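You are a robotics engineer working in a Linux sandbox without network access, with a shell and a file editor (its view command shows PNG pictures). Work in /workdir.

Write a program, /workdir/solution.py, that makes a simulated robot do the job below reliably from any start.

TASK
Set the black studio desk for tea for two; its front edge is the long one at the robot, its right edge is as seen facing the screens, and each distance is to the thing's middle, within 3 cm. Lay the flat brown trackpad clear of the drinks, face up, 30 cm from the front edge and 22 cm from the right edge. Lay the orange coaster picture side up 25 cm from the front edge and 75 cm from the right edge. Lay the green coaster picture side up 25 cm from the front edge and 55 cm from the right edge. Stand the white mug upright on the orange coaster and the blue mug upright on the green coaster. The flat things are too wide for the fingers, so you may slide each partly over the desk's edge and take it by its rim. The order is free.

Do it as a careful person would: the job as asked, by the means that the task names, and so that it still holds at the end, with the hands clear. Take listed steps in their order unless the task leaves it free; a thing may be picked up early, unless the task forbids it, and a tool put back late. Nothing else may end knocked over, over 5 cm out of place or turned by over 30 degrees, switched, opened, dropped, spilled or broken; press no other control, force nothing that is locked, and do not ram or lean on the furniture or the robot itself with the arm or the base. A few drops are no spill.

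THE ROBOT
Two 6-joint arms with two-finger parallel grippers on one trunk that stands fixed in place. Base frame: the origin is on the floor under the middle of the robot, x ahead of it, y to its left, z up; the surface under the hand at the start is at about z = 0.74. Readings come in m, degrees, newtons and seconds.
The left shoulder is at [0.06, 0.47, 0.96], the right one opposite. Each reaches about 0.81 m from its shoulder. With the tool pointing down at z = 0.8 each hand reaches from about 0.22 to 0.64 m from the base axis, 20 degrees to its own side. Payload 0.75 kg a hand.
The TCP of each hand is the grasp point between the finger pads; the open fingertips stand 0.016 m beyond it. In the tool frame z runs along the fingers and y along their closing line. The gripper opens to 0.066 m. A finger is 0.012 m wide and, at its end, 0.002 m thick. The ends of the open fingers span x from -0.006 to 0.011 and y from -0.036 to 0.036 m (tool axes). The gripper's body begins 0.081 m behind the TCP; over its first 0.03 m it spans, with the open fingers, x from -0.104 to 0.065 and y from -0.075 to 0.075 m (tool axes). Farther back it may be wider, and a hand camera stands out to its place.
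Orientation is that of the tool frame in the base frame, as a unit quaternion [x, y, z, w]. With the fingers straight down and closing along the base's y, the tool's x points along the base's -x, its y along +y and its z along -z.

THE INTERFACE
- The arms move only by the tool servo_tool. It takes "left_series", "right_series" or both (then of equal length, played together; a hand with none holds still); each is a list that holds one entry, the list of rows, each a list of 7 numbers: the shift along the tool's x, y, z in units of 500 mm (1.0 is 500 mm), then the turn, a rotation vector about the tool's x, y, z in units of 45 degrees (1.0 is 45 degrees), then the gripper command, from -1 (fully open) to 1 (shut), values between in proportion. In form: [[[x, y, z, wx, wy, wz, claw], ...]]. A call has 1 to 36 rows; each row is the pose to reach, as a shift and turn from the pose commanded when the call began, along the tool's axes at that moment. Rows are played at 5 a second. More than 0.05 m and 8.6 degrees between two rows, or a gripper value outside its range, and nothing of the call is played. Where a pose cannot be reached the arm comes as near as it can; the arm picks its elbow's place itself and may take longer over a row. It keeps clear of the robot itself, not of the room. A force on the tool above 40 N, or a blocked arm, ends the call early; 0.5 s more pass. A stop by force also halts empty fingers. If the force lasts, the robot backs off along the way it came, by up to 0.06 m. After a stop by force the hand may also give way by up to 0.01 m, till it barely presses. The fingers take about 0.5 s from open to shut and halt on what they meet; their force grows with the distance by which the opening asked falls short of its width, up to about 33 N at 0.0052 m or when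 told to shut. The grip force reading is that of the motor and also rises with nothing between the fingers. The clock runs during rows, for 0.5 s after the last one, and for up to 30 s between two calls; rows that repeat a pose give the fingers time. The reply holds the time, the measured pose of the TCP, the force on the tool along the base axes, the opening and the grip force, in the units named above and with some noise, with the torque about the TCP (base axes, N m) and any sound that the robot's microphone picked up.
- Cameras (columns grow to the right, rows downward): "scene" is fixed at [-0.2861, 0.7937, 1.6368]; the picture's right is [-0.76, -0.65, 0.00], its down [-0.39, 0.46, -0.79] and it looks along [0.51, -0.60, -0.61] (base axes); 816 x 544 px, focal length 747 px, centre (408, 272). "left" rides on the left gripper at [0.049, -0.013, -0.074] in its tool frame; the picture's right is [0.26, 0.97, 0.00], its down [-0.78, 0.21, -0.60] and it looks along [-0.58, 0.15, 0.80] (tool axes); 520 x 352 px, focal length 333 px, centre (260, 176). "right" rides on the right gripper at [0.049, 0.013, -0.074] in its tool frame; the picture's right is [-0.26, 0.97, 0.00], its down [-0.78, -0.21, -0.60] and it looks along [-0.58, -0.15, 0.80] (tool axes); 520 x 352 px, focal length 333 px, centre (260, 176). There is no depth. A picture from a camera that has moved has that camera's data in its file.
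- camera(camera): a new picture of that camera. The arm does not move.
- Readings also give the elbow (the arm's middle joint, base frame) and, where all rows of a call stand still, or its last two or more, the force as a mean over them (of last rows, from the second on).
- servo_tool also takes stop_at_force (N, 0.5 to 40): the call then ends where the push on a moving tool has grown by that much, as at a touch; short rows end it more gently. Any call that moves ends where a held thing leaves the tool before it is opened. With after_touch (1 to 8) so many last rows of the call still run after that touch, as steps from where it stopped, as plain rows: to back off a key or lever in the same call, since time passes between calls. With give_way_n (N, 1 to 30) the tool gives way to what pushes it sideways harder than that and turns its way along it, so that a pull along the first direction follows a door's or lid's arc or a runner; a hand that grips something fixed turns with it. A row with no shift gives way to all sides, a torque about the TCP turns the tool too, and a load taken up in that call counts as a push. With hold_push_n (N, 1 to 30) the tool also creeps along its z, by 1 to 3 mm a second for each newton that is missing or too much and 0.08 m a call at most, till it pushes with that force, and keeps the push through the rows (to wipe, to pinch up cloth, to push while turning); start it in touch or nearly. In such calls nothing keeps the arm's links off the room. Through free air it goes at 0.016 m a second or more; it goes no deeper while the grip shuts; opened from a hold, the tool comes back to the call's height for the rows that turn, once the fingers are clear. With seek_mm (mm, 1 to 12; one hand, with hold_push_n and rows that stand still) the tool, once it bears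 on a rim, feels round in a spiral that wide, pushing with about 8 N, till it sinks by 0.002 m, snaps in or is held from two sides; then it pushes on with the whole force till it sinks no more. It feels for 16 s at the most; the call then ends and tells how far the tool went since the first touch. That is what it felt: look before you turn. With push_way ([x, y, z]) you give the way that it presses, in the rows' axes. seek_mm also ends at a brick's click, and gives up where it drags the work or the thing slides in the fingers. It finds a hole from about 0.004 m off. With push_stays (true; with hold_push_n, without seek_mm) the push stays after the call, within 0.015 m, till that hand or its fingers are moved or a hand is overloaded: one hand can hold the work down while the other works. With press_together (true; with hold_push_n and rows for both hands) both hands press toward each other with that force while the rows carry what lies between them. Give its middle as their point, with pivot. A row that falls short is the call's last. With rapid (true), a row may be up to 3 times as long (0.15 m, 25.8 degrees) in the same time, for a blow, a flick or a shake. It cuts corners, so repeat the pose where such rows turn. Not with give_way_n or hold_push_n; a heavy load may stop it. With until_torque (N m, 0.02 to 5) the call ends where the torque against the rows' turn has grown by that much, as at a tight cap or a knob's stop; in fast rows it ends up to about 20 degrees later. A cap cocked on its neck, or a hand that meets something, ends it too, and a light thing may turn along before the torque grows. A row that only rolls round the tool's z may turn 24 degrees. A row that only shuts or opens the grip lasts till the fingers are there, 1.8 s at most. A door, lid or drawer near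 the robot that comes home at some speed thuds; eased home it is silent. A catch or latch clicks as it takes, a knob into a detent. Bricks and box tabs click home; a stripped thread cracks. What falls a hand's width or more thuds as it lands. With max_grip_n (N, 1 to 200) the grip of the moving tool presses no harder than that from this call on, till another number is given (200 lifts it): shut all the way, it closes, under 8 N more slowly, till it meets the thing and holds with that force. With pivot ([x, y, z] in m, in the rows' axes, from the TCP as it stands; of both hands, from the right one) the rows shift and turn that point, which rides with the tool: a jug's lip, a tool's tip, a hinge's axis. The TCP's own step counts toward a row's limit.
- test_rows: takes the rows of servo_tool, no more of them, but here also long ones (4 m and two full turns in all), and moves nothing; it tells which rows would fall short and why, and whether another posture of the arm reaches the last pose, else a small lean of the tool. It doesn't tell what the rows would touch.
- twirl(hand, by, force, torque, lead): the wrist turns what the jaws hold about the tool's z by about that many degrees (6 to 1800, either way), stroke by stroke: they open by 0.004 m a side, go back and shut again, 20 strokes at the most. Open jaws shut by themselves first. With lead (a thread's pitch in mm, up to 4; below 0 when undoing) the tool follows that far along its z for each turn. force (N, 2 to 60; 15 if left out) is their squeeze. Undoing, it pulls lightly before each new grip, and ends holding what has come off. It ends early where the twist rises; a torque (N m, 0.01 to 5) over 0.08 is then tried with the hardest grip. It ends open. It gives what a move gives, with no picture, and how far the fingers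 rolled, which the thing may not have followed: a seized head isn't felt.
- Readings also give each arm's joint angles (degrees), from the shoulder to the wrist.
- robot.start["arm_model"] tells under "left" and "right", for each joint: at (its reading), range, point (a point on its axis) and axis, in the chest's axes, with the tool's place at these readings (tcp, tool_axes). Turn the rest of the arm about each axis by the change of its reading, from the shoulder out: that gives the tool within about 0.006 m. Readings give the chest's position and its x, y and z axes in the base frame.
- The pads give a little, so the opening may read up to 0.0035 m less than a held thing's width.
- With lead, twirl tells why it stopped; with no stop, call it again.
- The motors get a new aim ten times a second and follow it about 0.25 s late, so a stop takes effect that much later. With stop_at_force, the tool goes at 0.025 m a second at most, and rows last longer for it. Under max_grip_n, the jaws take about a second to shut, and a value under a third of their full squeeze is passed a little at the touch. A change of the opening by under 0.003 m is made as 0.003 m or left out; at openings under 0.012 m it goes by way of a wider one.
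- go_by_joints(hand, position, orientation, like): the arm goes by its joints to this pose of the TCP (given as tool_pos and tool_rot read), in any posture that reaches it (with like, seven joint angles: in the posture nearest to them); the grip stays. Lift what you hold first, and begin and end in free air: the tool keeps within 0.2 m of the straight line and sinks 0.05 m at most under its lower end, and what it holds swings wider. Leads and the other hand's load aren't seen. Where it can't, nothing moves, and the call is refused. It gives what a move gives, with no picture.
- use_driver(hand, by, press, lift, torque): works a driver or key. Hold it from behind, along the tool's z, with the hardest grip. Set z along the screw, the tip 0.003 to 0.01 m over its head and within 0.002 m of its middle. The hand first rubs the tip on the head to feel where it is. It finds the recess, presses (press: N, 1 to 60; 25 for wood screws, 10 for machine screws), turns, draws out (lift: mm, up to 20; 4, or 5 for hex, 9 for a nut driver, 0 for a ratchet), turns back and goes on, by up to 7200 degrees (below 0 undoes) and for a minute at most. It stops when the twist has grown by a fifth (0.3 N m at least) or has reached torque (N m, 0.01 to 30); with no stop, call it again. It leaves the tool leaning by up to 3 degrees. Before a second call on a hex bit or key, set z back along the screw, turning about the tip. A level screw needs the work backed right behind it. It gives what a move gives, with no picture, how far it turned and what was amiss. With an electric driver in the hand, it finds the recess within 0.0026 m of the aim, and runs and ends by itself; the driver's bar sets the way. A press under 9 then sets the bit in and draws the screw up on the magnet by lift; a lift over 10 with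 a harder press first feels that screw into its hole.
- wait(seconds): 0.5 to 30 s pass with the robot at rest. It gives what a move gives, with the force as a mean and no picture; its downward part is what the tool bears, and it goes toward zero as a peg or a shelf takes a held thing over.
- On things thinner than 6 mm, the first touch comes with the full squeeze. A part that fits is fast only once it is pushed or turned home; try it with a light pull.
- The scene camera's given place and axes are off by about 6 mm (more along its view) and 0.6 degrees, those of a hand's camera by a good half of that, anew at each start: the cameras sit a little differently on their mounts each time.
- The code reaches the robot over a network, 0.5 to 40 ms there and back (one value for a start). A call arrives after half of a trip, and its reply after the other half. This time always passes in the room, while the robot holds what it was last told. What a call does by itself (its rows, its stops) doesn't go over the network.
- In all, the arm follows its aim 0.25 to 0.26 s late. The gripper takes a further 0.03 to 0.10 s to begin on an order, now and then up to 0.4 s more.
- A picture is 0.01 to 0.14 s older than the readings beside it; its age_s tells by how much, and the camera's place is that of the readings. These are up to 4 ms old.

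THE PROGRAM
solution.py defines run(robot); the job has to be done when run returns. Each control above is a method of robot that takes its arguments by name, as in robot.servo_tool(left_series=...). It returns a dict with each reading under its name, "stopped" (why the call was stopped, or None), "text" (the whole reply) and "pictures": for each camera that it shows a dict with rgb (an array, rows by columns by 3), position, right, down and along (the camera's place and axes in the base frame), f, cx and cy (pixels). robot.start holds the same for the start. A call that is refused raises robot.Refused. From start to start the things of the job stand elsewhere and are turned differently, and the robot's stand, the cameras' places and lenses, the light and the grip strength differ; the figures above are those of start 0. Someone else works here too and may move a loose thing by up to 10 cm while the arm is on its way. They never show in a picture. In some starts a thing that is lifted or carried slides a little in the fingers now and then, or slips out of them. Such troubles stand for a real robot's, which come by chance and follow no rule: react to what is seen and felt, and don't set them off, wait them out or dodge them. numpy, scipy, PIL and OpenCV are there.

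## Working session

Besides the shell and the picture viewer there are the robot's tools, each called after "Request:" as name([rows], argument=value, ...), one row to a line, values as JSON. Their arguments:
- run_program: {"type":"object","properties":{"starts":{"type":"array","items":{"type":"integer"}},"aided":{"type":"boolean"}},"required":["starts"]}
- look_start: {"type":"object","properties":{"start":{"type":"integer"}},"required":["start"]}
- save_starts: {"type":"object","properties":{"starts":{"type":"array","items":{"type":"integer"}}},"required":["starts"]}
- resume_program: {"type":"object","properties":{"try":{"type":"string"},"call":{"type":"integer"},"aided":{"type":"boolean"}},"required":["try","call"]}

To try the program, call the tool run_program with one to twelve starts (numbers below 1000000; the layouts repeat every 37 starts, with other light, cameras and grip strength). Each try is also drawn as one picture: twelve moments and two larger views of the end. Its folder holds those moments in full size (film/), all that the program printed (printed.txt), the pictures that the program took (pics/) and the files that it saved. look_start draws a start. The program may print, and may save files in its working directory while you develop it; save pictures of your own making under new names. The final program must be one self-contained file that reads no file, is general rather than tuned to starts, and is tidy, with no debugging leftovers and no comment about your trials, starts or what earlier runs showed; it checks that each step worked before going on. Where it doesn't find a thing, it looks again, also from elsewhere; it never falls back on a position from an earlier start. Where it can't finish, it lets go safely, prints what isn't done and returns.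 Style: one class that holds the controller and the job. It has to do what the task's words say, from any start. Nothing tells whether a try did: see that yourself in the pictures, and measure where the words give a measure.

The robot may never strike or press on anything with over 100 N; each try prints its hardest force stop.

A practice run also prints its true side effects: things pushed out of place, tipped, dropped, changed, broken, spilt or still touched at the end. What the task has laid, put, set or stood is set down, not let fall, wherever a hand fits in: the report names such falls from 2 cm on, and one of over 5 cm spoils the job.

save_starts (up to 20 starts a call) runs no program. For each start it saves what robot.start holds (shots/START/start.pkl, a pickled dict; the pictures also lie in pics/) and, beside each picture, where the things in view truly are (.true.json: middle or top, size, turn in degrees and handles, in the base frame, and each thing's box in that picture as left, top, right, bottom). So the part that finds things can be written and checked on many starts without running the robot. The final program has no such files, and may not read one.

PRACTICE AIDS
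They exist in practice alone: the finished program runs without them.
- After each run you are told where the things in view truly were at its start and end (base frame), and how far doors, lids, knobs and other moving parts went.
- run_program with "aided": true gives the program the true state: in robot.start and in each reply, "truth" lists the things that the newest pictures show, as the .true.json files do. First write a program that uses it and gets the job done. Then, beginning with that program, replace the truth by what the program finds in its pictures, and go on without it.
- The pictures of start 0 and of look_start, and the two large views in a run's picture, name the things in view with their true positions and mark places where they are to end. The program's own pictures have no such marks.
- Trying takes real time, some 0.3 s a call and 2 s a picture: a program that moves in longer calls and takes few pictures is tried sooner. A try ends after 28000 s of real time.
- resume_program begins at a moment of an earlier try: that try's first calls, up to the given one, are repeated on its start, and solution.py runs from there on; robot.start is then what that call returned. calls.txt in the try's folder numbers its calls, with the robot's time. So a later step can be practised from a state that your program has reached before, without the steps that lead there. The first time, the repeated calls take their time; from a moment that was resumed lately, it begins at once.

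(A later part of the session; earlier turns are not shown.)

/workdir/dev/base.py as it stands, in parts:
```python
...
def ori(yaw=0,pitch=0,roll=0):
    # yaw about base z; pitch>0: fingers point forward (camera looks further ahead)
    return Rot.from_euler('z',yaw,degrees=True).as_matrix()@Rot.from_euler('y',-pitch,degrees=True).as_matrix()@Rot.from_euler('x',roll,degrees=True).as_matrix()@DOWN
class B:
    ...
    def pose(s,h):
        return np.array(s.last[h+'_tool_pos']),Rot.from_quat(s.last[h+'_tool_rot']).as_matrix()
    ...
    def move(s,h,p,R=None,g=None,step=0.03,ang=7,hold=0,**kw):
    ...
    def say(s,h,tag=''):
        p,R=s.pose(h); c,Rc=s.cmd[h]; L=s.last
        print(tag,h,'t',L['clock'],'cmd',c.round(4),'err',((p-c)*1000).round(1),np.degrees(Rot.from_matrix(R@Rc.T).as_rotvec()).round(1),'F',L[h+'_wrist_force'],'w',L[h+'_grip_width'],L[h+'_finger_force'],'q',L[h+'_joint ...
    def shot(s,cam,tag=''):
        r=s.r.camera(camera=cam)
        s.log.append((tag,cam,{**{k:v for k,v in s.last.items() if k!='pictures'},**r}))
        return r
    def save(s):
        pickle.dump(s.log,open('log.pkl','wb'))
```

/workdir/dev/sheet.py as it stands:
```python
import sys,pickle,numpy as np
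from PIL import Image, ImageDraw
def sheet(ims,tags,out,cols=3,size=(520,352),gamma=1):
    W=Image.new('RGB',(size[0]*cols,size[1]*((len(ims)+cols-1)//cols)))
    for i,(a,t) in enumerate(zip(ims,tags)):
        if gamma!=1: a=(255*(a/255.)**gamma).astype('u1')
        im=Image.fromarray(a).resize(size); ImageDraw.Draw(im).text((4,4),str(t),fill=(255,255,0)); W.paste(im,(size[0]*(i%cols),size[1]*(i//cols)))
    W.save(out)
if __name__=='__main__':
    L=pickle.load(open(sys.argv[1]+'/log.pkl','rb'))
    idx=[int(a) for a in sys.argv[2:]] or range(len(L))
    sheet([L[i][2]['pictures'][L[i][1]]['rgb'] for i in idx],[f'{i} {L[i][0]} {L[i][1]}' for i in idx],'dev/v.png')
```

```bash
cd /workdir; cat > dev/cal.py <<'E'
import pickle,sys,numpy as np,cv2
from scipy.spatial.transform import Rotation as Rot
from scipy.optimize import least_squares
from scipy.ndimage import map_coordinates
def things(r):
    T=r['truth']; return T['things'] if isinstance(T,dict) else T
def proj(p,P,x,tcp):
    R=Rot.from_rotvec(x[:3]).as_matrix()
    c=tcp+R@(p['position']-tcp)+x[3:6]; A=np.array([p['right'],p['down'],p['along']])@R.T
    q=(P-c)@A.T
    return np.stack([p['cx']+p['f']*q[...,0]/q[...,2]-.5,p['cy']+p['f']*q[...,1]/q[...,2]-.5],-1)
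def outline(t,cam,n=16):
    a=np.radians(t['yaw']); R=np.array([[np.cos(a),-np.sin(a)],[np.sin(a),np.cos(a)]]); h=np.array(t['size'][:2])/2; c=np.array(t['centre'][:2]); P=[];N=[]
    for ax in(0,1):
        for sg in(-1,1):
            nrm=R[:,ax]*sg; 
            for s in np.linspace(-.85,.85,n):
                q=c+nrm*h[ax]+R[:,1-ax]*h[1-ax]*s
                z=t['foot_top_z'][0] if (cam[:2]-q)@nrm>0 else t['foot_top_z'][1]
                P.append([*q,z]);N.append([*R[:,1-ax],0])
    return np.array(P),np.array(N)
def fit(r,cam,flat,draw=False):
    p=r['pictures'][cam]; tcp=np.array(r[cam+'_tool_pos']) if cam!='scene' else p['position']
    lab=cv2.cvtColor(cv2.GaussianBlur(p['rgb'],(0,0),0.8).astype('f4')/255,cv2.COLOR_RGB2Lab)*[1,2,2]
    H,W=lab.shape[:2]
    PN=[outline(t,p['position']) for t in flat]; P=np.vstack([a for a,b in PN]); D=np.vstack([b for a,b in PN])
    gx=cv2.Sobel(lab.astype('f4'),-1,1,0)/8; gy=cv2.Sobel(lab.astype('f4'),-1,0,1)/8
    def nrm(x):
        uv=proj(p,P,x,tcp); t=proj(p,P+D*1e-3,x,tcp)-uv; t/=np.linalg.norm(t,axis=1)[:,None]; return uv,np.stack([-t[:,1],t[:,0]],1)
    def G(uv,n):
        u=uv[...,0].astype('f4');v=uv[...,1].astype('f4')
        g=cv2.remap(gx,u,v,1)*n[...,:1]+cv2.remap(gy,u,v,1)*n[...,1:]
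        return np.linalg.norm(g,axis=-1)
    best=[]
    g=np.radians(np.arange(-8,8.1,0.5))
    for a in g:
      for b in g:
        for c in np.radians([-6,-4,-2,0,2,4,6]):
            w=p['right']*a+p['down']*b+p['along']*c
            x=np.r_[w,0,0,0]; uv,n=nrm(x); best.append((np.minimum(G(uv[None],n[None]),6).sum(),x))
    x=max(best,key=lambda b:b[0])[1]
    for rng in(6,5,4,3,2.5,2.5):
        uv,n=nrm(x); s=np.arange(-rng,rng+.01,.25); g=G(uv[:,None]+n[:,None]*s[None,:,None],n[:,None])
        k=g.argmax(1); ok=(g.max(1)>1.5)&(k>0)&(k<len(s)-1)&(uv[:,0]>4)&(uv[:,0]<W-5)&(uv[:,1]>4)&(uv[:,1]<H-5)
        tg=uv+n*s[k][:,None]
        sol=least_squares(lambda x:np.r_[((proj(p,P[ok],x,tcp)-tg[ok])*n[ok]).sum(1),x[3:]/0.03],x,loss='soft_l1',f_scale=.5); x=sol.x
    res=sol.fun[:-3]; C=np.linalg.inv(sol.jac.T@sol.jac)*0.5**2
    im=p['rgb'].copy()
    for q,o in zip(proj(p,P,x,tcp),ok): cv2.circle(im,tuple(np.clip(q,-99,999).round().astype(int)),1,(0,255,0) if o else (255,0,0),-1)
    return x,np.sqrt(np.diag(C)),(np.abs(res)<1).sum(),im
if __name__=='__main__':
    from sheet import sheet
    L=pickle.load(open(sys.argv[1]+'/log.pkl','rb')); ims=[];tags=[];out=[]
    for i,(tag,cam,r) in enumerate(L[:int(sys.argv[2])]):
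        flat=[t for t in things(r) if t['name'] in('trackpad','printed coaster')]
        x,sd,n,im=fit(r,cam,flat); R=Rot.from_quat(r[cam+'_tool_rot']).as_matrix()
        print(i,cam,tag,'rot',np.degrees(x[:3]).round(1),'tool',np.degrees(R.T@x[:3]).round(1),'pos',(x[3:]*1e3).round(0),'sd',np.degrees(sd[:3]).max().round(1),(sd[3:].max()*1e3).round(1),n,np.round(r[cam+'_joint angles'])[[0,1,3,4,5,6]])
        ims.append(im);tags.append(i); out.append((cam,r,x,sd,n))
    sheet(ims,tags,'dev/v.png',cols=5,size=(312,211))
    pickle.dump(out,open(sys.argv[1]+'/cal.pkl','wb'))
E
python3 dev/cal.py runs/005_start8 19; python3 dev/cal.py runs/005_start1 19
```

```text
0 left 0,0,0.35 rot [ 3.9 -4.1 -2.3] tool [-3.9 -4.2  2.3] pos [-5.  6. -8.] sd 0.3 1.5 112 [52. 22. 72.  0. 86. 52.]
1 left 0,-15,0.35 rot [ 4.8 -1.4 -0.7] tool [-4.9 -1.4 -0.6] pos [ -7.   6. -12.] sd 0.5 2.0 115 [ 42.  48.  26.  11. 117.  46.]
2 left 0,-30,0.35 rot [ 4.8 -1.2 -0.4] tool [-4.7 -1.1 -0.9] pos [-10.   7. -13.] sd 0.5 2.0 116 [ 41.  53.  16.  12. 121.  46.]
3 left 0,-20,0.25 rot [ 2.4 -4.2 -2.6] tool [-2.6 -4.2  2.3] pos [10. -5.  8.] sd 0.4 1.3 86 [44. 36. 68.  4. 81. 43.]
4 left 0,-20,0.42 rot [ 3.4 -3.8 -1.2] tool [-3.5 -3.8  0.8] pos [-8.  7. -8.] sd 0.5 2.5 118 [ 49.  31.  46.   4. 108.  51.]
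5 left 30,-20,0.35 rot [ 4.3 -2.2 -2. ] tool [-3.  -3.8  2. ] pos [-1.  2. -9.] sd 0.5 2.1 104 [44. 24. 70.  9. 83. 72.]
6 left -30,-20,0.35 rot [ 4.4 -3.  -1.2] tool [-5.5 -0.6  0.4] pos [ 1.  2. -4.] sd 0.5 2.0 95 [ 52.  32.  55.  -4. 102.  23.]
7 left -60,-20,0.35 rot [ 3.8 -2.7 -1.1] tool [-4.5  1.6  0.5] pos [5. 4. 0.] sd 0.4 1.6 106 [ 56.  33.  57. -13. 103.  -3.]
8 left -90,-10,0.35 rot [ 4.6 -5.  -2. ] tool [-5.5  4.   2. ] pos [ 1.  0. -4.] sd 0.3 1.1 97 [ 55.  15.  88. -18.  80. -30.]
9 left 0,-20,0.35 rot [ 3.8 -3.5 -2. ] tool [-4.  -3.5  1.6] pos [-4.  6. -7.] sd 0.4 1.8 118 [48. 29. 60.  4. 95. 47.]
10 right 0,-10,0.4 rot [ 4.1 -0.2  1.9] tool [-3.7 -0.2 -2.5] pos [-11.   3.  14.] sd 0.3 1.8 112 [ 51.  48.  16.   9. 122.  55.]
11 right 0,-30,0.4 rot [2.7 1.  1.8] tool [-2.4  1.1 -2.2] pos [-12.   2.   6.] sd 0.3 1.8 100 [ 51.  48.  15.   9. 122.  55.]
12 right 0,-20,0.33 rot [ 1.8  1.7 -1.2] tool [-1.8  1.7  1.2] pos [-11.   7.   2.] sd 0.3 1.3 65 [56. 29. 67.  0. 85. 56.]
13 right 0,-20,0.45 rot [1.7 1.5 0.7] tool [-1.7  1.5 -0.7] pos [-17.   6.   0.] sd 0.3 1.5 89 [ 61.  27.  48.  -0. 106.  61.]
14 right 30,-20,0.4 rot [ 1.1 -0.3  0.7] tool [-0.8 -0.9 -0.6] pos [-26.   8.  -9.] sd 0.4 2.0 87 [ 63.  30.  51.  -7. 106.  34.]
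15 right 60,-20,0.4 rot [2.8 2.8 1.1] tool [-3.7 -1.2 -1.4] pos [-9. -4. -8.] sd 0.3 1.5 135 [ 67.  30.  53. -16. 108.   7.]
16 right -30,-20,0.4 rot [ 1.7 -3.6  0.4] tool [-3.2 -2.3 -0.9] pos [-38.   5. -11.] sd 0.4 1.9 78 [56. 19. 70.  3. 83. 84.]
17 right -60,-20,0.4 rot [ 0.1 -2.4 -0.7] tool [-2.1 -1.4  0. ] pos [-31.  14.  -8.] sd 0.5 2.4 76 [ 55.  11.  83.   2.  68. 111.]
18 right 0,-20,0.4 rot [ 1.9  1.7 -0.1] tool [-1.9  1.7  0.1] pos [-15.   6.   1.] sd 0.3 1.4 89 [59. 25. 59. -0. 96. 59.]
0 left 0,0,0.35 rot [-1.4 -4.8 -0.7] tool [ 1.4 -4.8  0.7] pos [-14.  -7.   2.] sd 0.3 1.2 106 [64. 20. 75.  0. 85. 64.]
1 left 0,-15,0.35 rot [-0.2 -3.5  0.5] tool [ 0.3 -3.5 -0.4] pos [-6. -8.  4.] sd 0.5 2.3 105 [ 53.  35.  49.  12. 104.  55.]
2 left 0,-30,0.35 rot [ 0.7 -1.2  1.3] tool [-0.2 -1.2 -1.5] pos [  3. -14.   3.] sd 0.5 2.5 104 [ 48.  55.  14.  20. 124.  57.]
3 left 0,-20,0.25 rot [ 0.3 -4.  -0.4] tool [-0.3 -4.   0.3] pos [-7. -8.  3.] sd 0.3 0.7 80 [52. 37. 69. 10. 84. 50.]
4 left 0,-20,0.42 rot [ 1.3 -2.6  1.2] tool [-1.  -2.6 -1.4] pos [ -2. -20.   2.] sd 0.4 2.6 126 [ 56.  36.  34.  12. 116.  60.]
5 left 30,-20,0.35 rot [ 0.3 -3.4  0.3] tool [ 1.4 -3.2  0.2] pos [ -4. -11.   4.] sd 0.4 2.0 100 [51. 26. 67. 14. 87. 80.]
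6 left -30,-20,0.35 rot [-1.  -4.5  0.1] tool [-1.2 -4.5 -0.7] pos [-12.  -4.   3.] sd 0.4 1.8 114 [ 58.  37.  46.   3. 110.  30.]
7 left -60,-20,0.35 rot [ 0.3 -4.9  0.3] tool [-4.1 -2.1 -1.7] pos [-12. -11.   1.] sd 0.4 1.7 108 [ 62.  38.  46.  -6. 113.   3.]
8 left -90,-10,0.35 rot [ 1.2 -5.8 -0.8] tool [-5.9  1.  -0.2] pos [-17. -11.   7.] sd 0.4 2.1 96 [ 63.  18.  81. -11.  88. -25.]
9 left 0,-20,0.35 rot [-0.4 -4.   0.3] tool [ 0.4 -4.  -0.2] pos [-8. -8.  4.] sd 0.5 2.1 104 [ 54.  33.  54.  10. 101.  55.]
10 right 0,-10,0.4 rot [-4.3 -2.5  4.8] tool [ 5.1 -2.5 -4. ] pos [-5.  9.  3.] sd 0.6 3.3 81 [ 52.  18.  68.   8. 100.  53.]
11 right 0,-30,0.4 rot [-3.2  1.3  4.6] tool [ 4.8  1.4 -3. ] pos [13.  8.  2.] sd 0.5 2.7 80 [ 42.  43.  29.  20. 123.  51.]
12 right 0,-20,0.33 rot [-4.6  0.6  5.1] tool [ 5.7  0.6 -3.9] pos [ 9.  8. -0.] sd 0.4 1.6 66 [45. 29. 65. 10. 95. 46.]
13 right 0,-20,0.45 rot [-3.6 -1.9  4.2] tool [ 4.3 -1.8 -3.4] pos [-4.  6.  4.] sd 0.5 3.5 107 [ 47.  29.  40.  12. 118.  52.]
14 right 30,-20,0.4 rot [-3.9  0.8  5. ] tool [ 4.1  2.4 -4.4] pos [8. 7. 7.] sd 0.6 3.3 71 [ 51.  30.  48.   3. 114.  23.]
15 right 60,-20,0.4 rot [-2.5  1.5  4.8] tool [ 1.4  2.4 -4.9] pos [12. -4.  5.] sd 0.6 3.5 91 [ 56.  29.  52.  -7. 114.  -4.]
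16 right -30,-20,0.4 rot [-2.6 -0.2  5.5] tool [ 3.5 -1.1 -4.8] pos [10.  1. 12.] sd 1.0 6.1 50 [43. 21. 64. 15. 95. 74.]
17 right -60,-20,0.4 rot [-3.2 -0.8  5.7] tool [ 2.7 -2.5 -5.5] pos [ 9.  0. 11.] sd 0.8 4.6 56 [41. 13. 77. 16. 81. 99.]
18 right 0,-20,0.4 rot [-3.7 -2.   4.7] tool [ 4.6 -1.9 -3.9] pos [-3.  5.  4.] sd 0.6 3.3 81 [ 46.  26.  53.  11. 107.  50.]
```

View /workdir/dev/v.png

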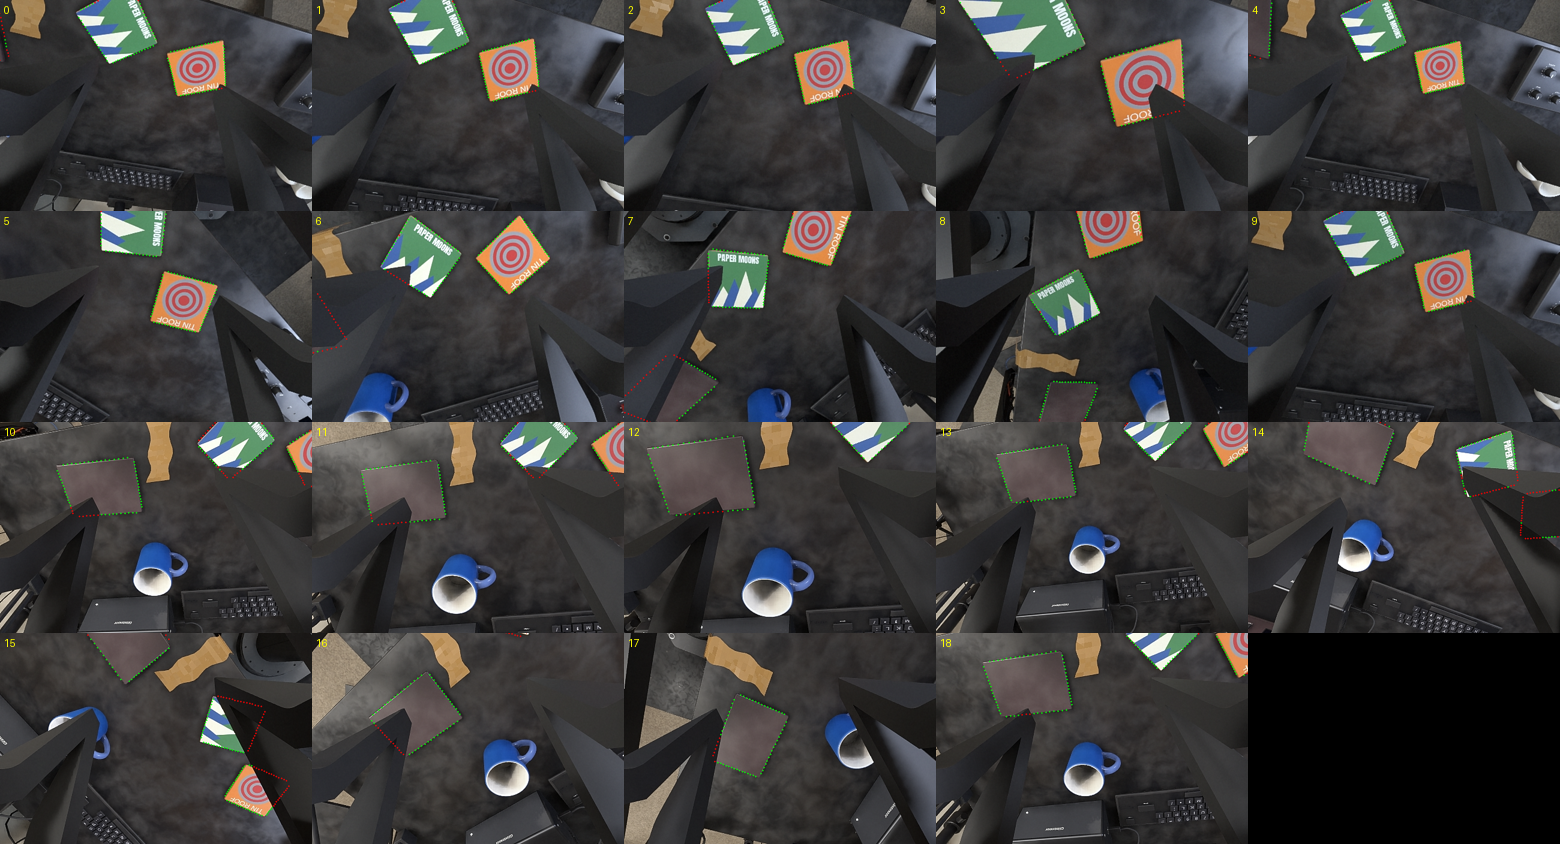

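```bash
cd /workdir; sed -i 's/return x,np.sqrt(np.diag(C)),(np.abs(res)<1).sum(),im/g=np.abs(res)<1; return x,np.sqrt(np.diag(C)),g.sum(),im,(P[ok][g],tg[ok][g],n[ok][g])/; s/x,sd,n,im=fit/x,sd,n,im,ms=fit/; s/out.append((cam,r,x,sd,n))/out.append((cam,r,x,sd,n,ms))/' dev/cal.py; python3 dev/cal.py runs/005_start8 19 >/dev/null; python3 dev/cal.py runs/005_start1 19 >/dev/null
cat > dev/ba.py <<'E'
import pickle,sys,numpy as np
from scipy.spatial.transform import Rotation as Rot
from scipy.optimize import least_squares
from cal import proj
np.set_printoptions(suppress=True,linewidth=200,precision=1)
J=[0,1,3,4,5,6]
def fk(m,q):
    R=np.eye(3);t=np.zeros(3);ax=[];pt=[]
    for j in J:
        a=np.array(m['axis'][j]);a/=np.linalg.norm(a);p=np.array(m['point'][j])
        ax.append(R@a);pt.append(R@p+t)
        Q=Rot.from_rotvec(a*np.radians(q[j]-m['at'][j])).as_matrix()
        t=R@(p-Q@p)+t;R=R@Q
    return R@np.array(m['tcp'])+t,R@np.array(m['tool_axes']).T,np.array(ax),np.array(pt)
if __name__=='__main__':
  for run,s in[a.split(':') for a in sys.argv[1:]]:
    st=pickle.load(open(f'shots/{s}/start.pkl','rb')); O=pickle.load(open(f'runs/{run}/cal.pkl','rb'))
    for h in('left','right'):
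        o=[x for x in O if x[0]==h and x[4]>60]; m=st['arm_model'][h]
        K=[fk(m,x[1][h+'_joint angles']) for x in o]
        print(run,h,'fk err',np.abs([k[0]+[0,0,.96]-x[1][h+'_tool_pos'] for k,x in zip(K,o)]).max()*1e3)
        for mode in('A','Aflex','B','C'):
            def xs(z):
                out=[]
                for k,x in zip(K,o):
                    p,R,ax,pt=k; d=z[:6].copy()
                    if mode=='Aflex':
                        lev=np.einsum('ij,ij->i',ax,np.cross(p-pt,[0,0,-1.])); d[1]+=z[12]*lev[1];d[2]+=z[13]*lev[2];d[4]+=z[14]*lev[4];d[3]+=z[15]*lev[3]
                    w=d@ax; t=(d[:,None]*np.cross(ax,p-pt)).sum(0)
                    if mode=='B': t=z[12:15]*0.1
                    if mode=='C': t=(z[12:18,None]*np.cross(ax,p-pt)).sum(0)
                    out.append((np.r_[w+R@z[6:9],t+R@z[9:12]],t))
                return out
            def f(z):
                r=[((proj(x[1]['pictures'][h],x[5][0],e[0],np.array(x[1][h+'_tool_pos']))-x[5][1])*x[5][2]).sum(1) for e,x in zip(xs(z),o)]
                return np.r_[np.concatenate(r)/2,z[:6]/.06,z[6:9]/.006,z[9:12]/.003,z[12:]/.1]
            sol=least_squares(f,np.zeros(18),loss='soft_l1'); z=sol.x
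            print('  ',mode,'rms px %.2f'%(2*np.sqrt(np.mean(sol.fun[:-18]**2))),'dq',np.degrees(z[:6]),'mount',np.degrees(z[6:9]),z[9:12]*1e3,'x',np.degrees(z[12:]),'tcp err',np.mean([e[1] for e in xs(z)],0)*1e3,np.std([e[1] for e in xs(z)],0)*1e3)
E
python3 dev/ba.py 005_start1:1 005_start8:8
```

```text
005_start1 left fk err 0.6148453790091324
   A rms px 0.71 dq [ 1.6  0.9  0.3 -2.8 -2.5  1.4] mount [ 0.2 -0.  -0. ] [  7.5  -3.7 -13.1] x [0. 0. 0. 0. 0. 0.] tcp err [  0.5  -9.3 -10.7] [0.7 1.5 1.7]
   Aflex rms px 0.68 dq [ 1.7  2.7  0.3 -2.7 -2.7  1.5] mount [ 0.  -0.1 -0. ] [  6.5  -3.4 -12.5] x [-4.   0.2 -4.6 -1.   0.   0. ] tcp err [ -0.3  -9.5 -10.1] [0.8 1.4 1. ]
   B rms px 0.90 dq [-0.8 -0.  -0.  -3.6 -2.9 -1.2] mount [0.  0.9 0. ] [ 1.6 -0.  -7.3] x [-3.9 -4.  -2.   0.   0.   0. ] tcp err [-6.8 -7.1 -3.6] [0. 0. 0.]
   C rms px 0.68 dq [ 1.5  0.2  0.2 -3.3 -2.3  1.3] mount [ 0.3  0.4 -0. ] [  4.7  -2.5 -10.9] x [ 1.5  0.4  0.6 -1.6 -2.3 -0. ] tcp err [-2.7 -9.1 -7.9] [0.4 1.3 1. ]
005_start1 right fk err 0.3834087216763038
   A rms px 0.86 dq [ 1.   1.  -0.8 -3.3  1.4 -4. ] mount [ 1.   0.6 -0. ] [  0.9   7.7 -10.1] x [0. 0. 0. 0. 0. 0.] tcp err [ 1.4 -3.  -5.1] [0.7 0.6 1.6]
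   Aflex rms px 0.82 dq [ 0.9  2.1 -1.2 -3.1  1.3 -4. ] mount [ 1.   0.4 -0. ] [  0.5   6.9 -12.8] x [-1.5  0.8 -5.6 -3.5  0.   0. ] tcp err [ 1.6 -2.  -7.6] [0.9 0.5 1.5]
   B rms px 0.95 dq [ 1.2  0.5  0.5 -3.   1.1 -3.9] mount [ 0.4 -0.1 -0. ] [-0.1  3.2 -0.5] x [ 1.4 -0.3  2.5  0.   0.   0. ] tcp err [ 2.4 -0.6  4.4] [0. 0. 0.]
   C rms px 0.79 dq [ 2.7  0.5  0.5 -3.1  1.7 -2.4] mount [ 0.2 -0.2 -0. ] [ 3.4  6.9 -7.2] x [ 0.8 -0.3  0.6 -3.6 -1.4  0. ] tcp err [ 5.2 -0.7 -3.1] [0.6 1.1 1.2]
005_start8 left fk err 0.6480631553359428
   A rms px 4.50 dq [ 2.2 -1.6 -3.6 -4.7  6.2  1.4] mount [-1.   5.1 -0. ] [-33.9  -7.6  29.7] x [0. 0. 0. 0. 0. 0.] tcp err [-9.3  5.7 32.4] [4.1 2.9 2.4]
   Aflex rms px 3.69 dq [  2.2   1.1 -17.   -5.2  10.1   1. ] mount [ 0.8  4.4 -0. ] [-29.9  -5.3  34.1] x [-0.8 30.7 -0.8 -0.1  0.   0. ] tcp err [-5.4  4.4 38.4] [6.  5.4 4.3]
   B rms px 5.00 dq [ 7.7  1.7  1.7 -2.1  2.   7.3] mount [-1.1  2.9 -0. ] [-28.2 -10.7  51. ] x [ 6.2 -1.2 29.2  0.   0.   0. ] tcp err [10.8 -2.1 50.9] [0. 0. 0.]
   C rms px 4.05 dq [ 6.4  0.4  0.4 -2.8  2.4  5.8] mount [-1.2  3.9 -0. ] [-27.6 -12.8  36.5] x [ 1.1 -2.9 -2.4 -5.2  2.  -0. ] tcp err [ 5.5  5.4 36.8] [3.5 2.8 1.8]
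005_start8 right fk err 0.504479279234582
   A rms px 2.79 dq [-1.8 -2.   2.9  5.  -2.1 -1.3] mount [ 1.4 -0.5 -0. ] [ 3.1  7.8 -1.9] x [0. 0. 0. 0. 0. 0.] tcp err [-2.4 -2.6  2.5] [2.  1.3 2.8]
   Aflex rms px 2.69 dq [-1.7 -0.8  3.5  4.7 -2.1 -1.3] mount [ 1.4 -0.3 -0. ] [4.  7.6 0.5] x [-3.3 -1.4  6.2  3.9  0.   0. ] tcp err [-2.6 -3.1  4.7] [2.1 1.6 3.3]
   B rms px 2.85 dq [-5.8 -0.7 -0.7  4.5  0.1 -5.4] mount [ 1.3 -0.3 -0. ] [  9.9   0.1 -27.9] x [  0.8   2.5 -13.8   0.    0.    0. ] tcp err [  1.5   4.3 -24.1] [0. 0. 0.]
   C rms px 2.71 dq [-5.1 -0.5 -0.5  4.7 -0.8 -4.7] mount [ 1.8 -0.4 -0. ] [ 2.5  2.5 -5.2] x [-1.3 -0.6  1.3  5.1 -1.  -0. ] tcp err [-5.4  2.2 -1.5] [1.5 0.7 2.3]
```

```bash
cd /workdir; python3 dev/sheet.py runs/005_start1 19 20 21 22 23 24; grep -h "changed by as much" runs/005_start1/printed.txt | cut -c190-600; python3 - <<'E'
import pickle,numpy as np
from scipy.spatial.transform import Rotation as Rot
L=pickle.load(open('/workdir/runs/005_start1/log.pkl','rb'))
print([ (i,[t['centre'][:2] for t in r['truth'] if t['name']=='trackpad']) for i,(a,b,r) in enumerate(L) if i>16])
for s in range(0,37,4):
    d=pickle.load(open(f'/workdir/shots/{s}/start.pkl','rb'))
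    for h in('left','right'):
        p=d['pictures'][h];R=Rot.from_quat(d[h+'_tool_rot']).as_matrix()
        print(s,h,(R.T@(p['position']-d[h+'_tool_pos'])).round(4),(R.T@p['along']).round(3),p['f'],p['rgb'].shape,d[h+'_tool_pos'],end=' | ')
    print()
E
```

```text
on the tool changed by as much as was asked; the commanded pose now lies on the row's line, as far along as the tool got []
[(17, [[0.372, -0.27]]), (18, [[0.372, -0.27]]), (19, [[0.372, -0.27]]), (20, [[0.372, -0.27]]), (21, [[0.372, -0.27]]), (22, [[0.372, -0.27]]), (23, [[0.412, -0.318]]), (24, [[0.549, -0.357]])]
0 left [ 0.0492 -0.0135 -0.0737] [-0.576  0.153  0.803] 332.8 (352, 520, 3) [0.3938, 0.1405, 0.9716] | 0 right [ 0.048   0.0124 -0.0752] [-0.578 -0.153  0.802] 332.8 (352, 520, 3) [0.3828, -0.168, 0.9478] | 
4 left [ 0.0496 -0.0123 -0.0739] [-0.577  0.152  0.802] 332.8 (352, 520, 3) [0.3954, 0.2536, 1.0148] | 4 right [ 0.0488  0.012  -0.0754] [-0.578 -0.154  0.801] 332.8 (352, 520, 3) [0.3458, -0.0746, 0.9839] | 
8 left [ 0.0495 -0.0124 -0.0738] [-0.578  0.152  0.802] 332.8 (352, 520, 3) [0.3741, 0.1865, 0.9512] | 8 right [ 0.0486  0.0121 -0.075 ] [-0.577 -0.153  0.803] 332.8 (352, 520, 3) [0.3964, -0.1318, 0.9528] | 
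12 left [ 0.0485 -0.0118 -0.0741] [-0.575  0.152  0.804] 332.8 (352, 520, 3) [0.3814, 0.1715, 0.9985] | 12 right [ 0.0492  0.0122 -0.0752] [-0.576 -0.154  0.803] 332.8 (352, 520, 3) [0.3264, -0.1377, 1.0352] | 
16 left [ 0.0494 -0.0125 -0.0737] [-0.578  0.154  0.802] 332.8 (352, 520, 3) [0.3976, 0.1287, 0.9685] | 16 right [ 0.0487  0.0123 -0.075 ] [-0.579 -0.152  0.801] 332.8 (352, 520, 3) [0.3141, -0.1641, 1.0514] | 
20 left [ 0.0482 -0.0123 -0.0741] [-0.575  0.153  0.804] 332.8 (352, 520, 3) [0.3391, 0.1015, 0.998] | 20 right [ 0.0488  0.0128 -0.075 ] [-0.576 -0.155  0.803] 332.8 (352, 520, 3) [0.3701, -0.1938, 1.0037] | 
24 left [ 0.0475 -0.0131 -0.074 ] [-0.575  0.151  0.804] 332.8 (352, 520, 3) [0.3942, 0.14, 0.9584] | 24 right [ 0.0483  0.0136 -0.0754] [-0.575 -0.155  0.803] 332.8 (352, 520, 3) [0.3713, -0.1921, 0.9863] | 
28 left [ 0.0481 -0.0132 -0.0738] [-0.578  0.151  0.802] 332.8 (352, 520, 3) [0.3203, 0.1526, 1.0453] | 28 right [ 0.0484  0.0132 -0.0752] [-0.576 -0.154  0.803] 332.8 (352, 520, 3) [0.3991, -0.1226, 0.9409] | 
32 left [ 0.0476 -0.0128 -0.0741] [-0.575  0.152  0.804] 332.8 (352, 520, 3) [0.4, 0.2196, 0.9553] | 32 right [ 0.0486  0.0136 -0.0748] [-0.574 -0.153  0.805] 332.8 (352, 520, 3) [0.3736, -0.187, 0.957] | 
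36 left [ 0.0481 -0.0138 -0.0736] [-0.576  0.154  0.803] 332.8 (352, 520, 3) [0.3873, 0.1567, 0.9434] | 36 right [ 0.0483  0.0132 -0.075 ] [-0.577 -0.152  0.803] 332.8 (352, 520, 3) [0.399, -0.2404, 0.9664] | 
```

View /workdir/dev/v.png

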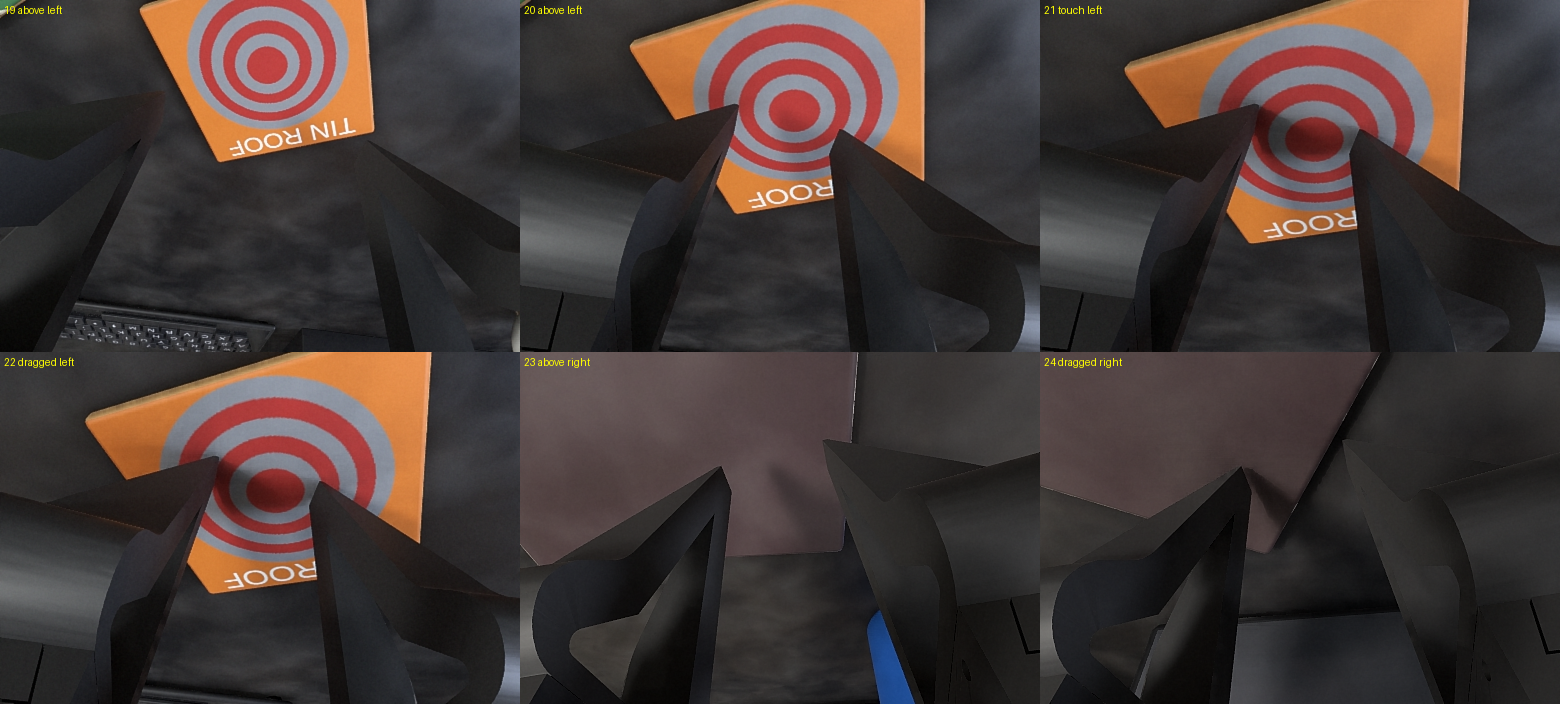

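```bash
cd /workdir; cat > dev/ov.py <<'E'
import pickle,numpy as np,cv2,sys
sys.path.insert(0,'dev')
from cal import *
from sheet import sheet
O=pickle.load(open('runs/005_start1/cal.pkl','rb')); ims=[]
for i in(12,13,16):
    cam,r,x,sd,n,ms=O[i]; p=r['pictures'][cam]; k=4; im=cv2.resize(p['rgb'],None,fx=k,fy=k,interpolation=cv2.INTER_CUBIC)
    t=[t for t in things(r) if t['name']=='mug' and t['centre'][1]<0][0]; c=np.array(t['centre']); a=np.linspace(0,6.283,40)
    pr=lambda P:(proj(p,np.array(P),x,np.array(r[cam+'_tool_pos']))+.5)*k
    for z,rad in((0.835,.039),(0.74,.039)):
        for q in pr(np.c_[c[0]+rad*np.cos(a),c[1]+rad*np.sin(a),z+0*a]): cv2.circle(im,tuple(q.astype(int)),2,(255,0,0),-1)
    cv2.circle(im,tuple(pr(t['handles'][0]).astype(int)),3,(0,255,0),-1)
    q=pr(c).astype(int); im=np.pad(im,((250,250),(250,250),(0,0))); ims.append(im[q[1]+30:q[1]+470,q[0]+30:q[0]+470].copy())
sheet(ims,'abc','dev/v.png',size=(440,440))
E
python3 dev/ov.py
```

```text
(no output)
```

View /workdir/dev/v.png

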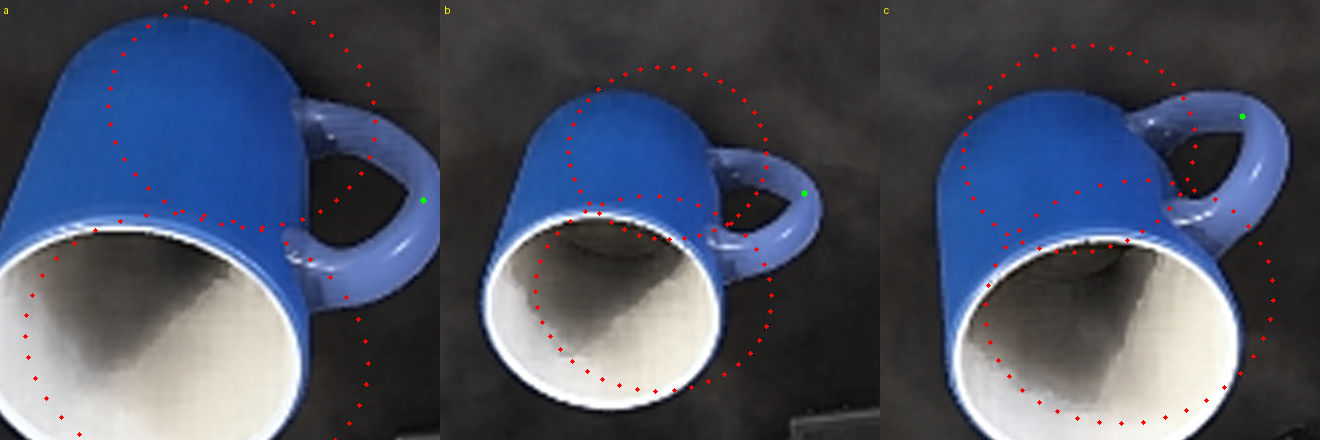

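```bash
cd /workdir; cat > dev/e3.py <<'E'
def truth(b):
    r=b.r.camera(camera='scene'); T=r['truth']
    return [t for t in T if t['name'] in('trackpad','printed coaster','mug')]
def mug(b,h):
    t=sorted([t for t in truth(b) if t['name']=='mug'],key=lambda t:t['centre'][1])[0 if h=='right' else -1]
    a=np.radians(t['yaw']); return np.array(t['centre'][:2])-0.019*np.array([np.cos(a),np.sin(a)]),t
def run(robot):
    b=B(robot); say=b.say; b.say=lambda *a:None
    def settle(h,p,R=None,g=None,**kw):
        b.move(h,b.cmd[h][0]+p-b.pose(h)[0],R,g,hold=1,**kw)
    h='right'
    for tilt in (0,20,35,45):
        c,t=mug(b,h); yaw=np.degrees(np.arctan2(c[1]+0.47,c[0]-0.06))
        R=ori(yaw,tilt); y=R[:,1]; f=np.array([np.cos(np.radians(yaw)),np.sin(np.radians(yaw)),0])
        side=-np.sign(np.sin(np.radians(t['yaw']-yaw))); d=0.022
        def tcp(c): return np.r_[c,0.835-d]+side*0.0365*y+f*d*np.tan(np.radians(tilt))/2-0.016*R[:,2]
        b.move(h,b.cmd[h][0]*[1,1,0]+[0,0,0.93]); b.move(h,tcp(c)+[0,0,0.08]-0.02*f,R,g=-0.3,hold=1); b.shot(h,f'{tilt} above')
        c,t=mug(b,h); p=tcp(c); settle(h,p+[0,0,0.035]); settle(h,p,step=0.01); say(h,f'T{tilt} at'); b.shot(h,f'{tilt} at');print('   want',p.round(4),t['centre'],t['yaw'],t['tilt'])
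        b.move(h,b.cmd[h][0],g=1,hold=3); say(h,' shut'); t=mug(b,h)[1]; print('   ',t['centre'],t['yaw'],t['tilt'])
        c0=b.cmd[h][0].copy()
        b.move(h,c0+[0,0,0.04],step=0.008,hold=2); say(h,' up'); b.shot(h,f'{tilt} up'); t=mug(b,h)[1]; print('   ',t['centre'],t['yaw'],t['tilt'],t['foot_top_z'])
        b.move(h,c0+[0,0.03,0.04],step=0.01); b.move(h,c0+[0,0,0.04],step=0.01,hold=1); t=mug(b,h)[1]; print('   ',t['centre'],t['yaw'],t['tilt'],t['foot_top_z'])
        for dz in(0.012,0.006,0,-0.006): b.move(h,c0+[0,0,dz],step=0.006,hold=1); print('     dz',dz,((b.pose(h)[0]-b.cmd[h][0])*1e3).round(1),b.last[h+'_wrist_force'],mug(b,h)[1]['foot_top_z'])
        b.move(h,b.cmd[h][0],g=-0.3,hold=2); b.move(h,c0+[0,0,0.07],step=0.015); t=mug(b,h)[1]; print('   end',t['centre'],t['yaw'],t['tilt'])
    b.save()
    print('.'*2500)
E
cat dev/base.py dev/e3.py > solution.py
```

```text
(no output)
```

Request:
run_program(starts=[6], aided=true)

```text
start 6: the program ran to its end; ended at 80 s after 108 calls; force stops 0; side effects: none; picture: runs/006_start6/film.png
truly, at the start (base frame, m): trackpad middle [0.315, -0.294, 0.744], turned -93.0 degrees; studio desk top top [0.605, 0.09, 0.74], turned -90.0 degrees; printed coaster middle [0.36, 0.158, 0.743], turned -122.0 degrees; printed coaster middle [0.33, -0.01, 0.743], turned -90.0 degrees; mug middle [0.514, 0.388, 0.787], turned -36.0 degrees; mug middle [0.465, -0.114, 0.787], turned 20.0 degrees; stream alerts knob middle [0.302, 0.36, 0.779], turned to 135.0 degrees (shut 0.0, open 270.0); stream voice knob middle [0.352, 0.41, 0.779], turned to 0.0 degrees (shut 0.0, open 270.0); stream game knob middle [0.302, 0.41, 0.779], turned to 135.0 degrees (shut 0.0, open 270.0); mixer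 main fader middle [0.71, 0.315, 0.85], slid to -0.0 (shut 0.0, open 0.06); stream controller middle [0.322, 0.465, 0.755], turned -90.0 degrees; stream outro button middle [0.289, 0.472, 0.773], slid to -0.0 (shut 0.0, open 0.003); mixer tape fader middle [0.735, 0.385, 0.866], slid to 0.03 (shut 0.0, open 0.06); mixer voice fader middle [0.71, 0.428, 0.85], slid to -0.0 (shut 0.0, open 0.06); typing key z middle [0.711, 0.197, 0.753], slid to -0.0 (shut 0.0, open 0.002); typing key x middle [0.711, 0.175, 0.753], slid to -0.0 (shut 0.0, open 0.002)
truly, at the end (base frame, m): trackpad middle [0.315, -0.294, 0.744], turned -93.0 degrees; studio desk top top [0.605, 0.09, 0.74], turned -90.0 degrees; printed coaster middle [0.36, 0.158, 0.743], turned -122.0 degrees; printed coaster middle [0.33, -0.01, 0.743], turned -90.0 degrees; mug middle [0.514, 0.388, 0.787], turned -36.0 degrees; mug middle [0.496, -0.113, 0.787], turned 48.0 degrees; stream music knob middle [0.352, 0.36, 0.779], turned to 135.0 degrees (shut 0.0, open 270.0); stream voice knob middle [0.352, 0.41, 0.779], turned to 0.0 degrees (shut 0.0, open 270.0); enter key middle [0.722, -0.06, 0.753], slid to -0.0 (shut 0.0, open 0.003); stream game knob middle [0.302, 0.41, 0.779], turned to 135.0 degrees (shut 0.0, open 270.0); typing key solidus middle [0.711, 0.003, 0.753], slid to -0.0 (shut 0.0, open 0.002); backup drive plug middle [0.75, -0.148, 0.79], turned 82.0 degrees; typing key full stop middle [0.711, 0.025, 0.753], slid to -0.0 (shut 0.0, open 0.002); typing key comma middle [0.711, 0.046, 0.753], slid to -0.0 (shut 0.0, open 0.002); typing key semicolon middle [0.731, 0.009, 0.753], slid to -0.0 (shut 0.0, open 0.002); typing key right square bracket middle [0.751, -0.028, 0.753], slid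 to -0.0 (shut 0.0, open 0.002)
truly, parts that move: stream alerts knob turns from 0 (shut) to 270 (open) degrees: 135 at the start, 135 to 135 on the way, 135 at the end; stream voice knob turns from 0 (shut) to 270 (open) degrees: 0 at the start, 0 to 0 on the way, 0 at the end; stream game knob turns from 0 (shut) to 270 (open) degrees: 135 at the start, 135 to 135 on the way, 135 at the end; mixer main fader slides from 0 (shut) to 60 (open) mm: -0 at the start, -0 to -0 on the way, -0 at the end; stream outro button slides from 0 (shut) to 3 (open) mm: -0 at the start, -0 to -0 on the way, -0 at the end; mixer tape fader slides from 0 (shut) to 60 (open) mm: 30 at the start, 30 to 30 on the way, 30 at the end; mixer voice fader slides from 0 (shut) to 60 (open) mm: -0 at the start, -0 to -0 on the way, -0 at the end; typing key z slides from 0 (shut) to 2 (open) mm: -0 at the start, -0 to -0 on the way, -0 at the end
.....................................................................................................................................................................................................................................................................................................................................................................................................................................................................................................................................................................................................................................................................................................................................................................................................................................................................................................................................................................................................................................................................................................................................................................................................................................................................................................................................................................................................................................................................................................................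..............................................................................................................................................................................................................................................................................................................................................................................................................................................................................................................................................................................................................................................................................................................................................................................................................................................................................................................................................................................................................................................................................
```

```bash
cd /workdir; d=$(ls -d runs/*start6 | tail -1); grep -v '^\.\.\.' $d/printed.txt | sed 's/None \[\]//; s/ right//' | cut -c1-220; python3 dev/sheet.py $d 0 1 2 6 7 8
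```

```text
T0 at t 6.0 cmd [ 0.4249 -0.0918  0.825 ] err [1.6 2.2 8.3] [ 0.4 -0.6 -0.1] F [3.3, 2.8, 6.3] w 0.043 0.1 q [46.1, 42.3, 0.0, 68.9, -0.1, 68.1, 4.2] 
   want [ 0.4227 -0.0934  0.829 ] [0.465, -0.114, 0.787] 20.0 0
 shut t 7.6 cmd [ 0.4249 -0.0918  0.825 ] err [0.2 3.3 6.3] [ 0.6 -0.6  0. ] F [6.9, 8.6, 7.6] w 0.0035 32.2 q [46.3, 42.3, 0.0, 69.3, 0.0, 67.5, 4.2] 
    [0.468, -0.117, 0.788] 20.0 0
 up t 9.7 cmd [ 0.4249 -0.0918  0.865 ] err [ -5.6  -4.3 -25.1] [-1.9  1.7  0.1] F [-1.6, -0.9, -12.4] w 0.0035 32.0 q [46.1, 42.2, 0.0, 67.8, 0.0, 72.6, 3.8] 
    [0.46, -0.126, 0.794] 20.0 4 [0.742, 0.846]
    [0.462, -0.123, 0.796] 20.0 4 [0.744, 0.848]
     dz 0.012 [-0.8  0.8 -3.3] [9.5, 10.7, 3.1] [0.738, 0.838]
     dz 0.006 [-0.5  1.7  1.5] [8.2, 10.3, 6.0] [0.739, 0.837]
     dz 0 [-0.2  2.8  6.3] [9.8, 12.7, 11.1] [0.74, 0.835]
     dz -0.006 [ 0.5  3.5 12. ] [8.9, 11.1, 16.8] [0.74, 0.835]
   end [0.468, -0.118, 0.787] 19.0 0
T20 at t 26.0 cmd [ 0.4269 -0.0953  0.8238] err [1.4 1.7 8.7] [ 0.6 -0.6  0.3] F [2.9, 1.9, 5.7] w 0.0426 0.1 q [46.2, 31.2, 0.0, 92.5, -2.7, 35.6, 6.3] 
   want [ 0.4247 -0.0978  0.828 ] [0.468, -0.118, 0.787] 19.0 0
 shut t 27.5 cmd [ 0.4269 -0.0953  0.8238] err [0.5 2.6 8.1] [ 0.6 -0.6 -0.2] F [-2.2, -2.0, 7.0] w 0.0039 32.1 q [46.4, 31.3, 0.0, 92.5, -2.9, 35.5, 7.1] 
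    [0.471, -0.122, 0.788] 19.0 0
 up t 29.7 cmd [ 0.4269 -0.0953  0.8638] err [ -5.7  -4.9 -23.3] [-2.1  1.9 -0.4] F [-1.5, 0.4, -12.3] w 0.0038 31.7 q [46.4, 30.3, 0.0, 91.4, -2.7, 41.2, 6.9] 
    [0.464, -0.13, 0.795] 19.0 2 [0.746, 0.845]
    [0.466, -0.127, 0.799] 19.0 1 [0.75, 0.848]
     dz 0.012 [1.1 2.4 5.6] [1.5, 0.2, 3.8] [0.747, 0.846]
     dz 0.006 [0.3 2.1 5.3] [2.3, 2.5, 3.9] [0.741, 0.84]
     dz 0 [1.5 3.4 9.2] [1.6, 3.4, 8.8] [0.739, 0.838]
     dz -0.006 [ 2.   4.7 14.1] [2.8, 4.4, 12.3] [0.74, 0.836]
   end [0.473, -0.119, 0.787] 19.0 0
T35 at t 45.9 cmd [ 0.4327 -0.0971  0.822 ] err [1.3 3.3 8.1] [ 0.5 -0.4  0.2] F [1.3, 2.2, 6.9] w 0.0428 0.1 q [46.2, 28.2, 0.0, 104.5, -13.2, 12.1, 16.9] 
   want [ 0.4299 -0.0987  0.8261] [0.473, -0.119, 0.787] 19.0 0
 shut t 47.5 cmd [ 0.4327 -0.0971  0.822 ] err [1.4 3.8 8.4] [ 0.8 -0.5  0.2] F [4.1, 5.9, 8.1] w 0.0066 32.2 q [46.2, 28.2, 0.0, 104.7, -13.5, 11.5, 17.3] 
    [0.478, -0.123, 0.788] 19.0 0
 up t 49.6 cmd [ 0.4327 -0.0971  0.862 ] err [ -4.3  -6.5 -23.8] [-1.9  1.9 -0.5] F [0.5, -0.5, -14.7] w 0.0064 32.3 q [46.0, 26.2, 0.0, 104.5, -9.9, 17.5, 13.8] 
    [0.47, -0.135, 0.795] 19.0 3 [0.745, 0.846]
    [0.471, -0.13, 0.799] 19.0 2 [0.749, 0.85]
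     dz 0.012 [0.3 1.7 5.1] [1.9, 2.8, 5.0] [0.748, 0.845]
     dz 0.006 [0.9 1.  3.5] [0.3, 1.0, 5.9] [0.741, 0.837]
     dz 0 [1.8 1.9 8.4] [-1.6, -0.4, 9.7] [0.74, 0.837]
     dz -0.006 [ 3.3  3.4 13.9] [-0.6, 1.0, 12.7] [0.74, 0.837]
   end [0.479, -0.125, 0.787] 19.0 0
T45 at t 65.4 cmd [ 0.4392 -0.1013  0.8207] err [-1.1 -0.1  4.8] [0.1 0.2 0.1] F [-7.8, -6.2, 7.2] w 0.0426 0.2 q [45.7, 28.2, 0.0, 111.7, -141.5, 5.9, 145.6] 
   want [ 0.4372 -0.1035  0.8243] [0.479, -0.125, 0.787] 19.0 0
 shut t 67.0 cmd [ 0.4392 -0.1013  0.8207] err [ 1.  -0.5  5.6] [ 0.1 -0.2  0.1] F [-3.9, -3.7, 5.8] w 0.0063 32.0 q [45.4, 28.2, 0.0, 111.6, -143.8, 6.0, 147.5] 
    [0.497, -0.12, 0.791] 40.0 5
 up t 69.2 cmd [ 0.4392 -0.1013  0.8607] err [ -2.9  -3.3 -19.9] [-1.1  1.5 -0.1] F [7.8, 8.3, -11.4] w 0.0062 32.0 q [45.5, 25.5, 0.0, 111.2, -83.8, 3.6, 87.8] 
    [0.488, -0.134, 0.796] 39.0 3 [0.746, 0.847]
    [0.487, -0.133, 0.797] 39.0 3 [0.747, 0.848]
     dz 0.012 [1.  2.3 4.9] [3.3, -0.5, 1.2] [0.748, 0.853]
     dz 0.006 [-0.2  2.1  5.1] [2.6, -0.6, 2.7] [0.743, 0.849]
     dz 0 [-0.   2.1  6.2] [1.0, 0.5, 4.2] [0.738, 0.845]
     dz -0.006 [ 1.1  2.8 11.9] [-3.5, -3.3, 10.4] [0.738, 0.846]
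   end [0.496, -0.113, 0.787] 48.0 0
```

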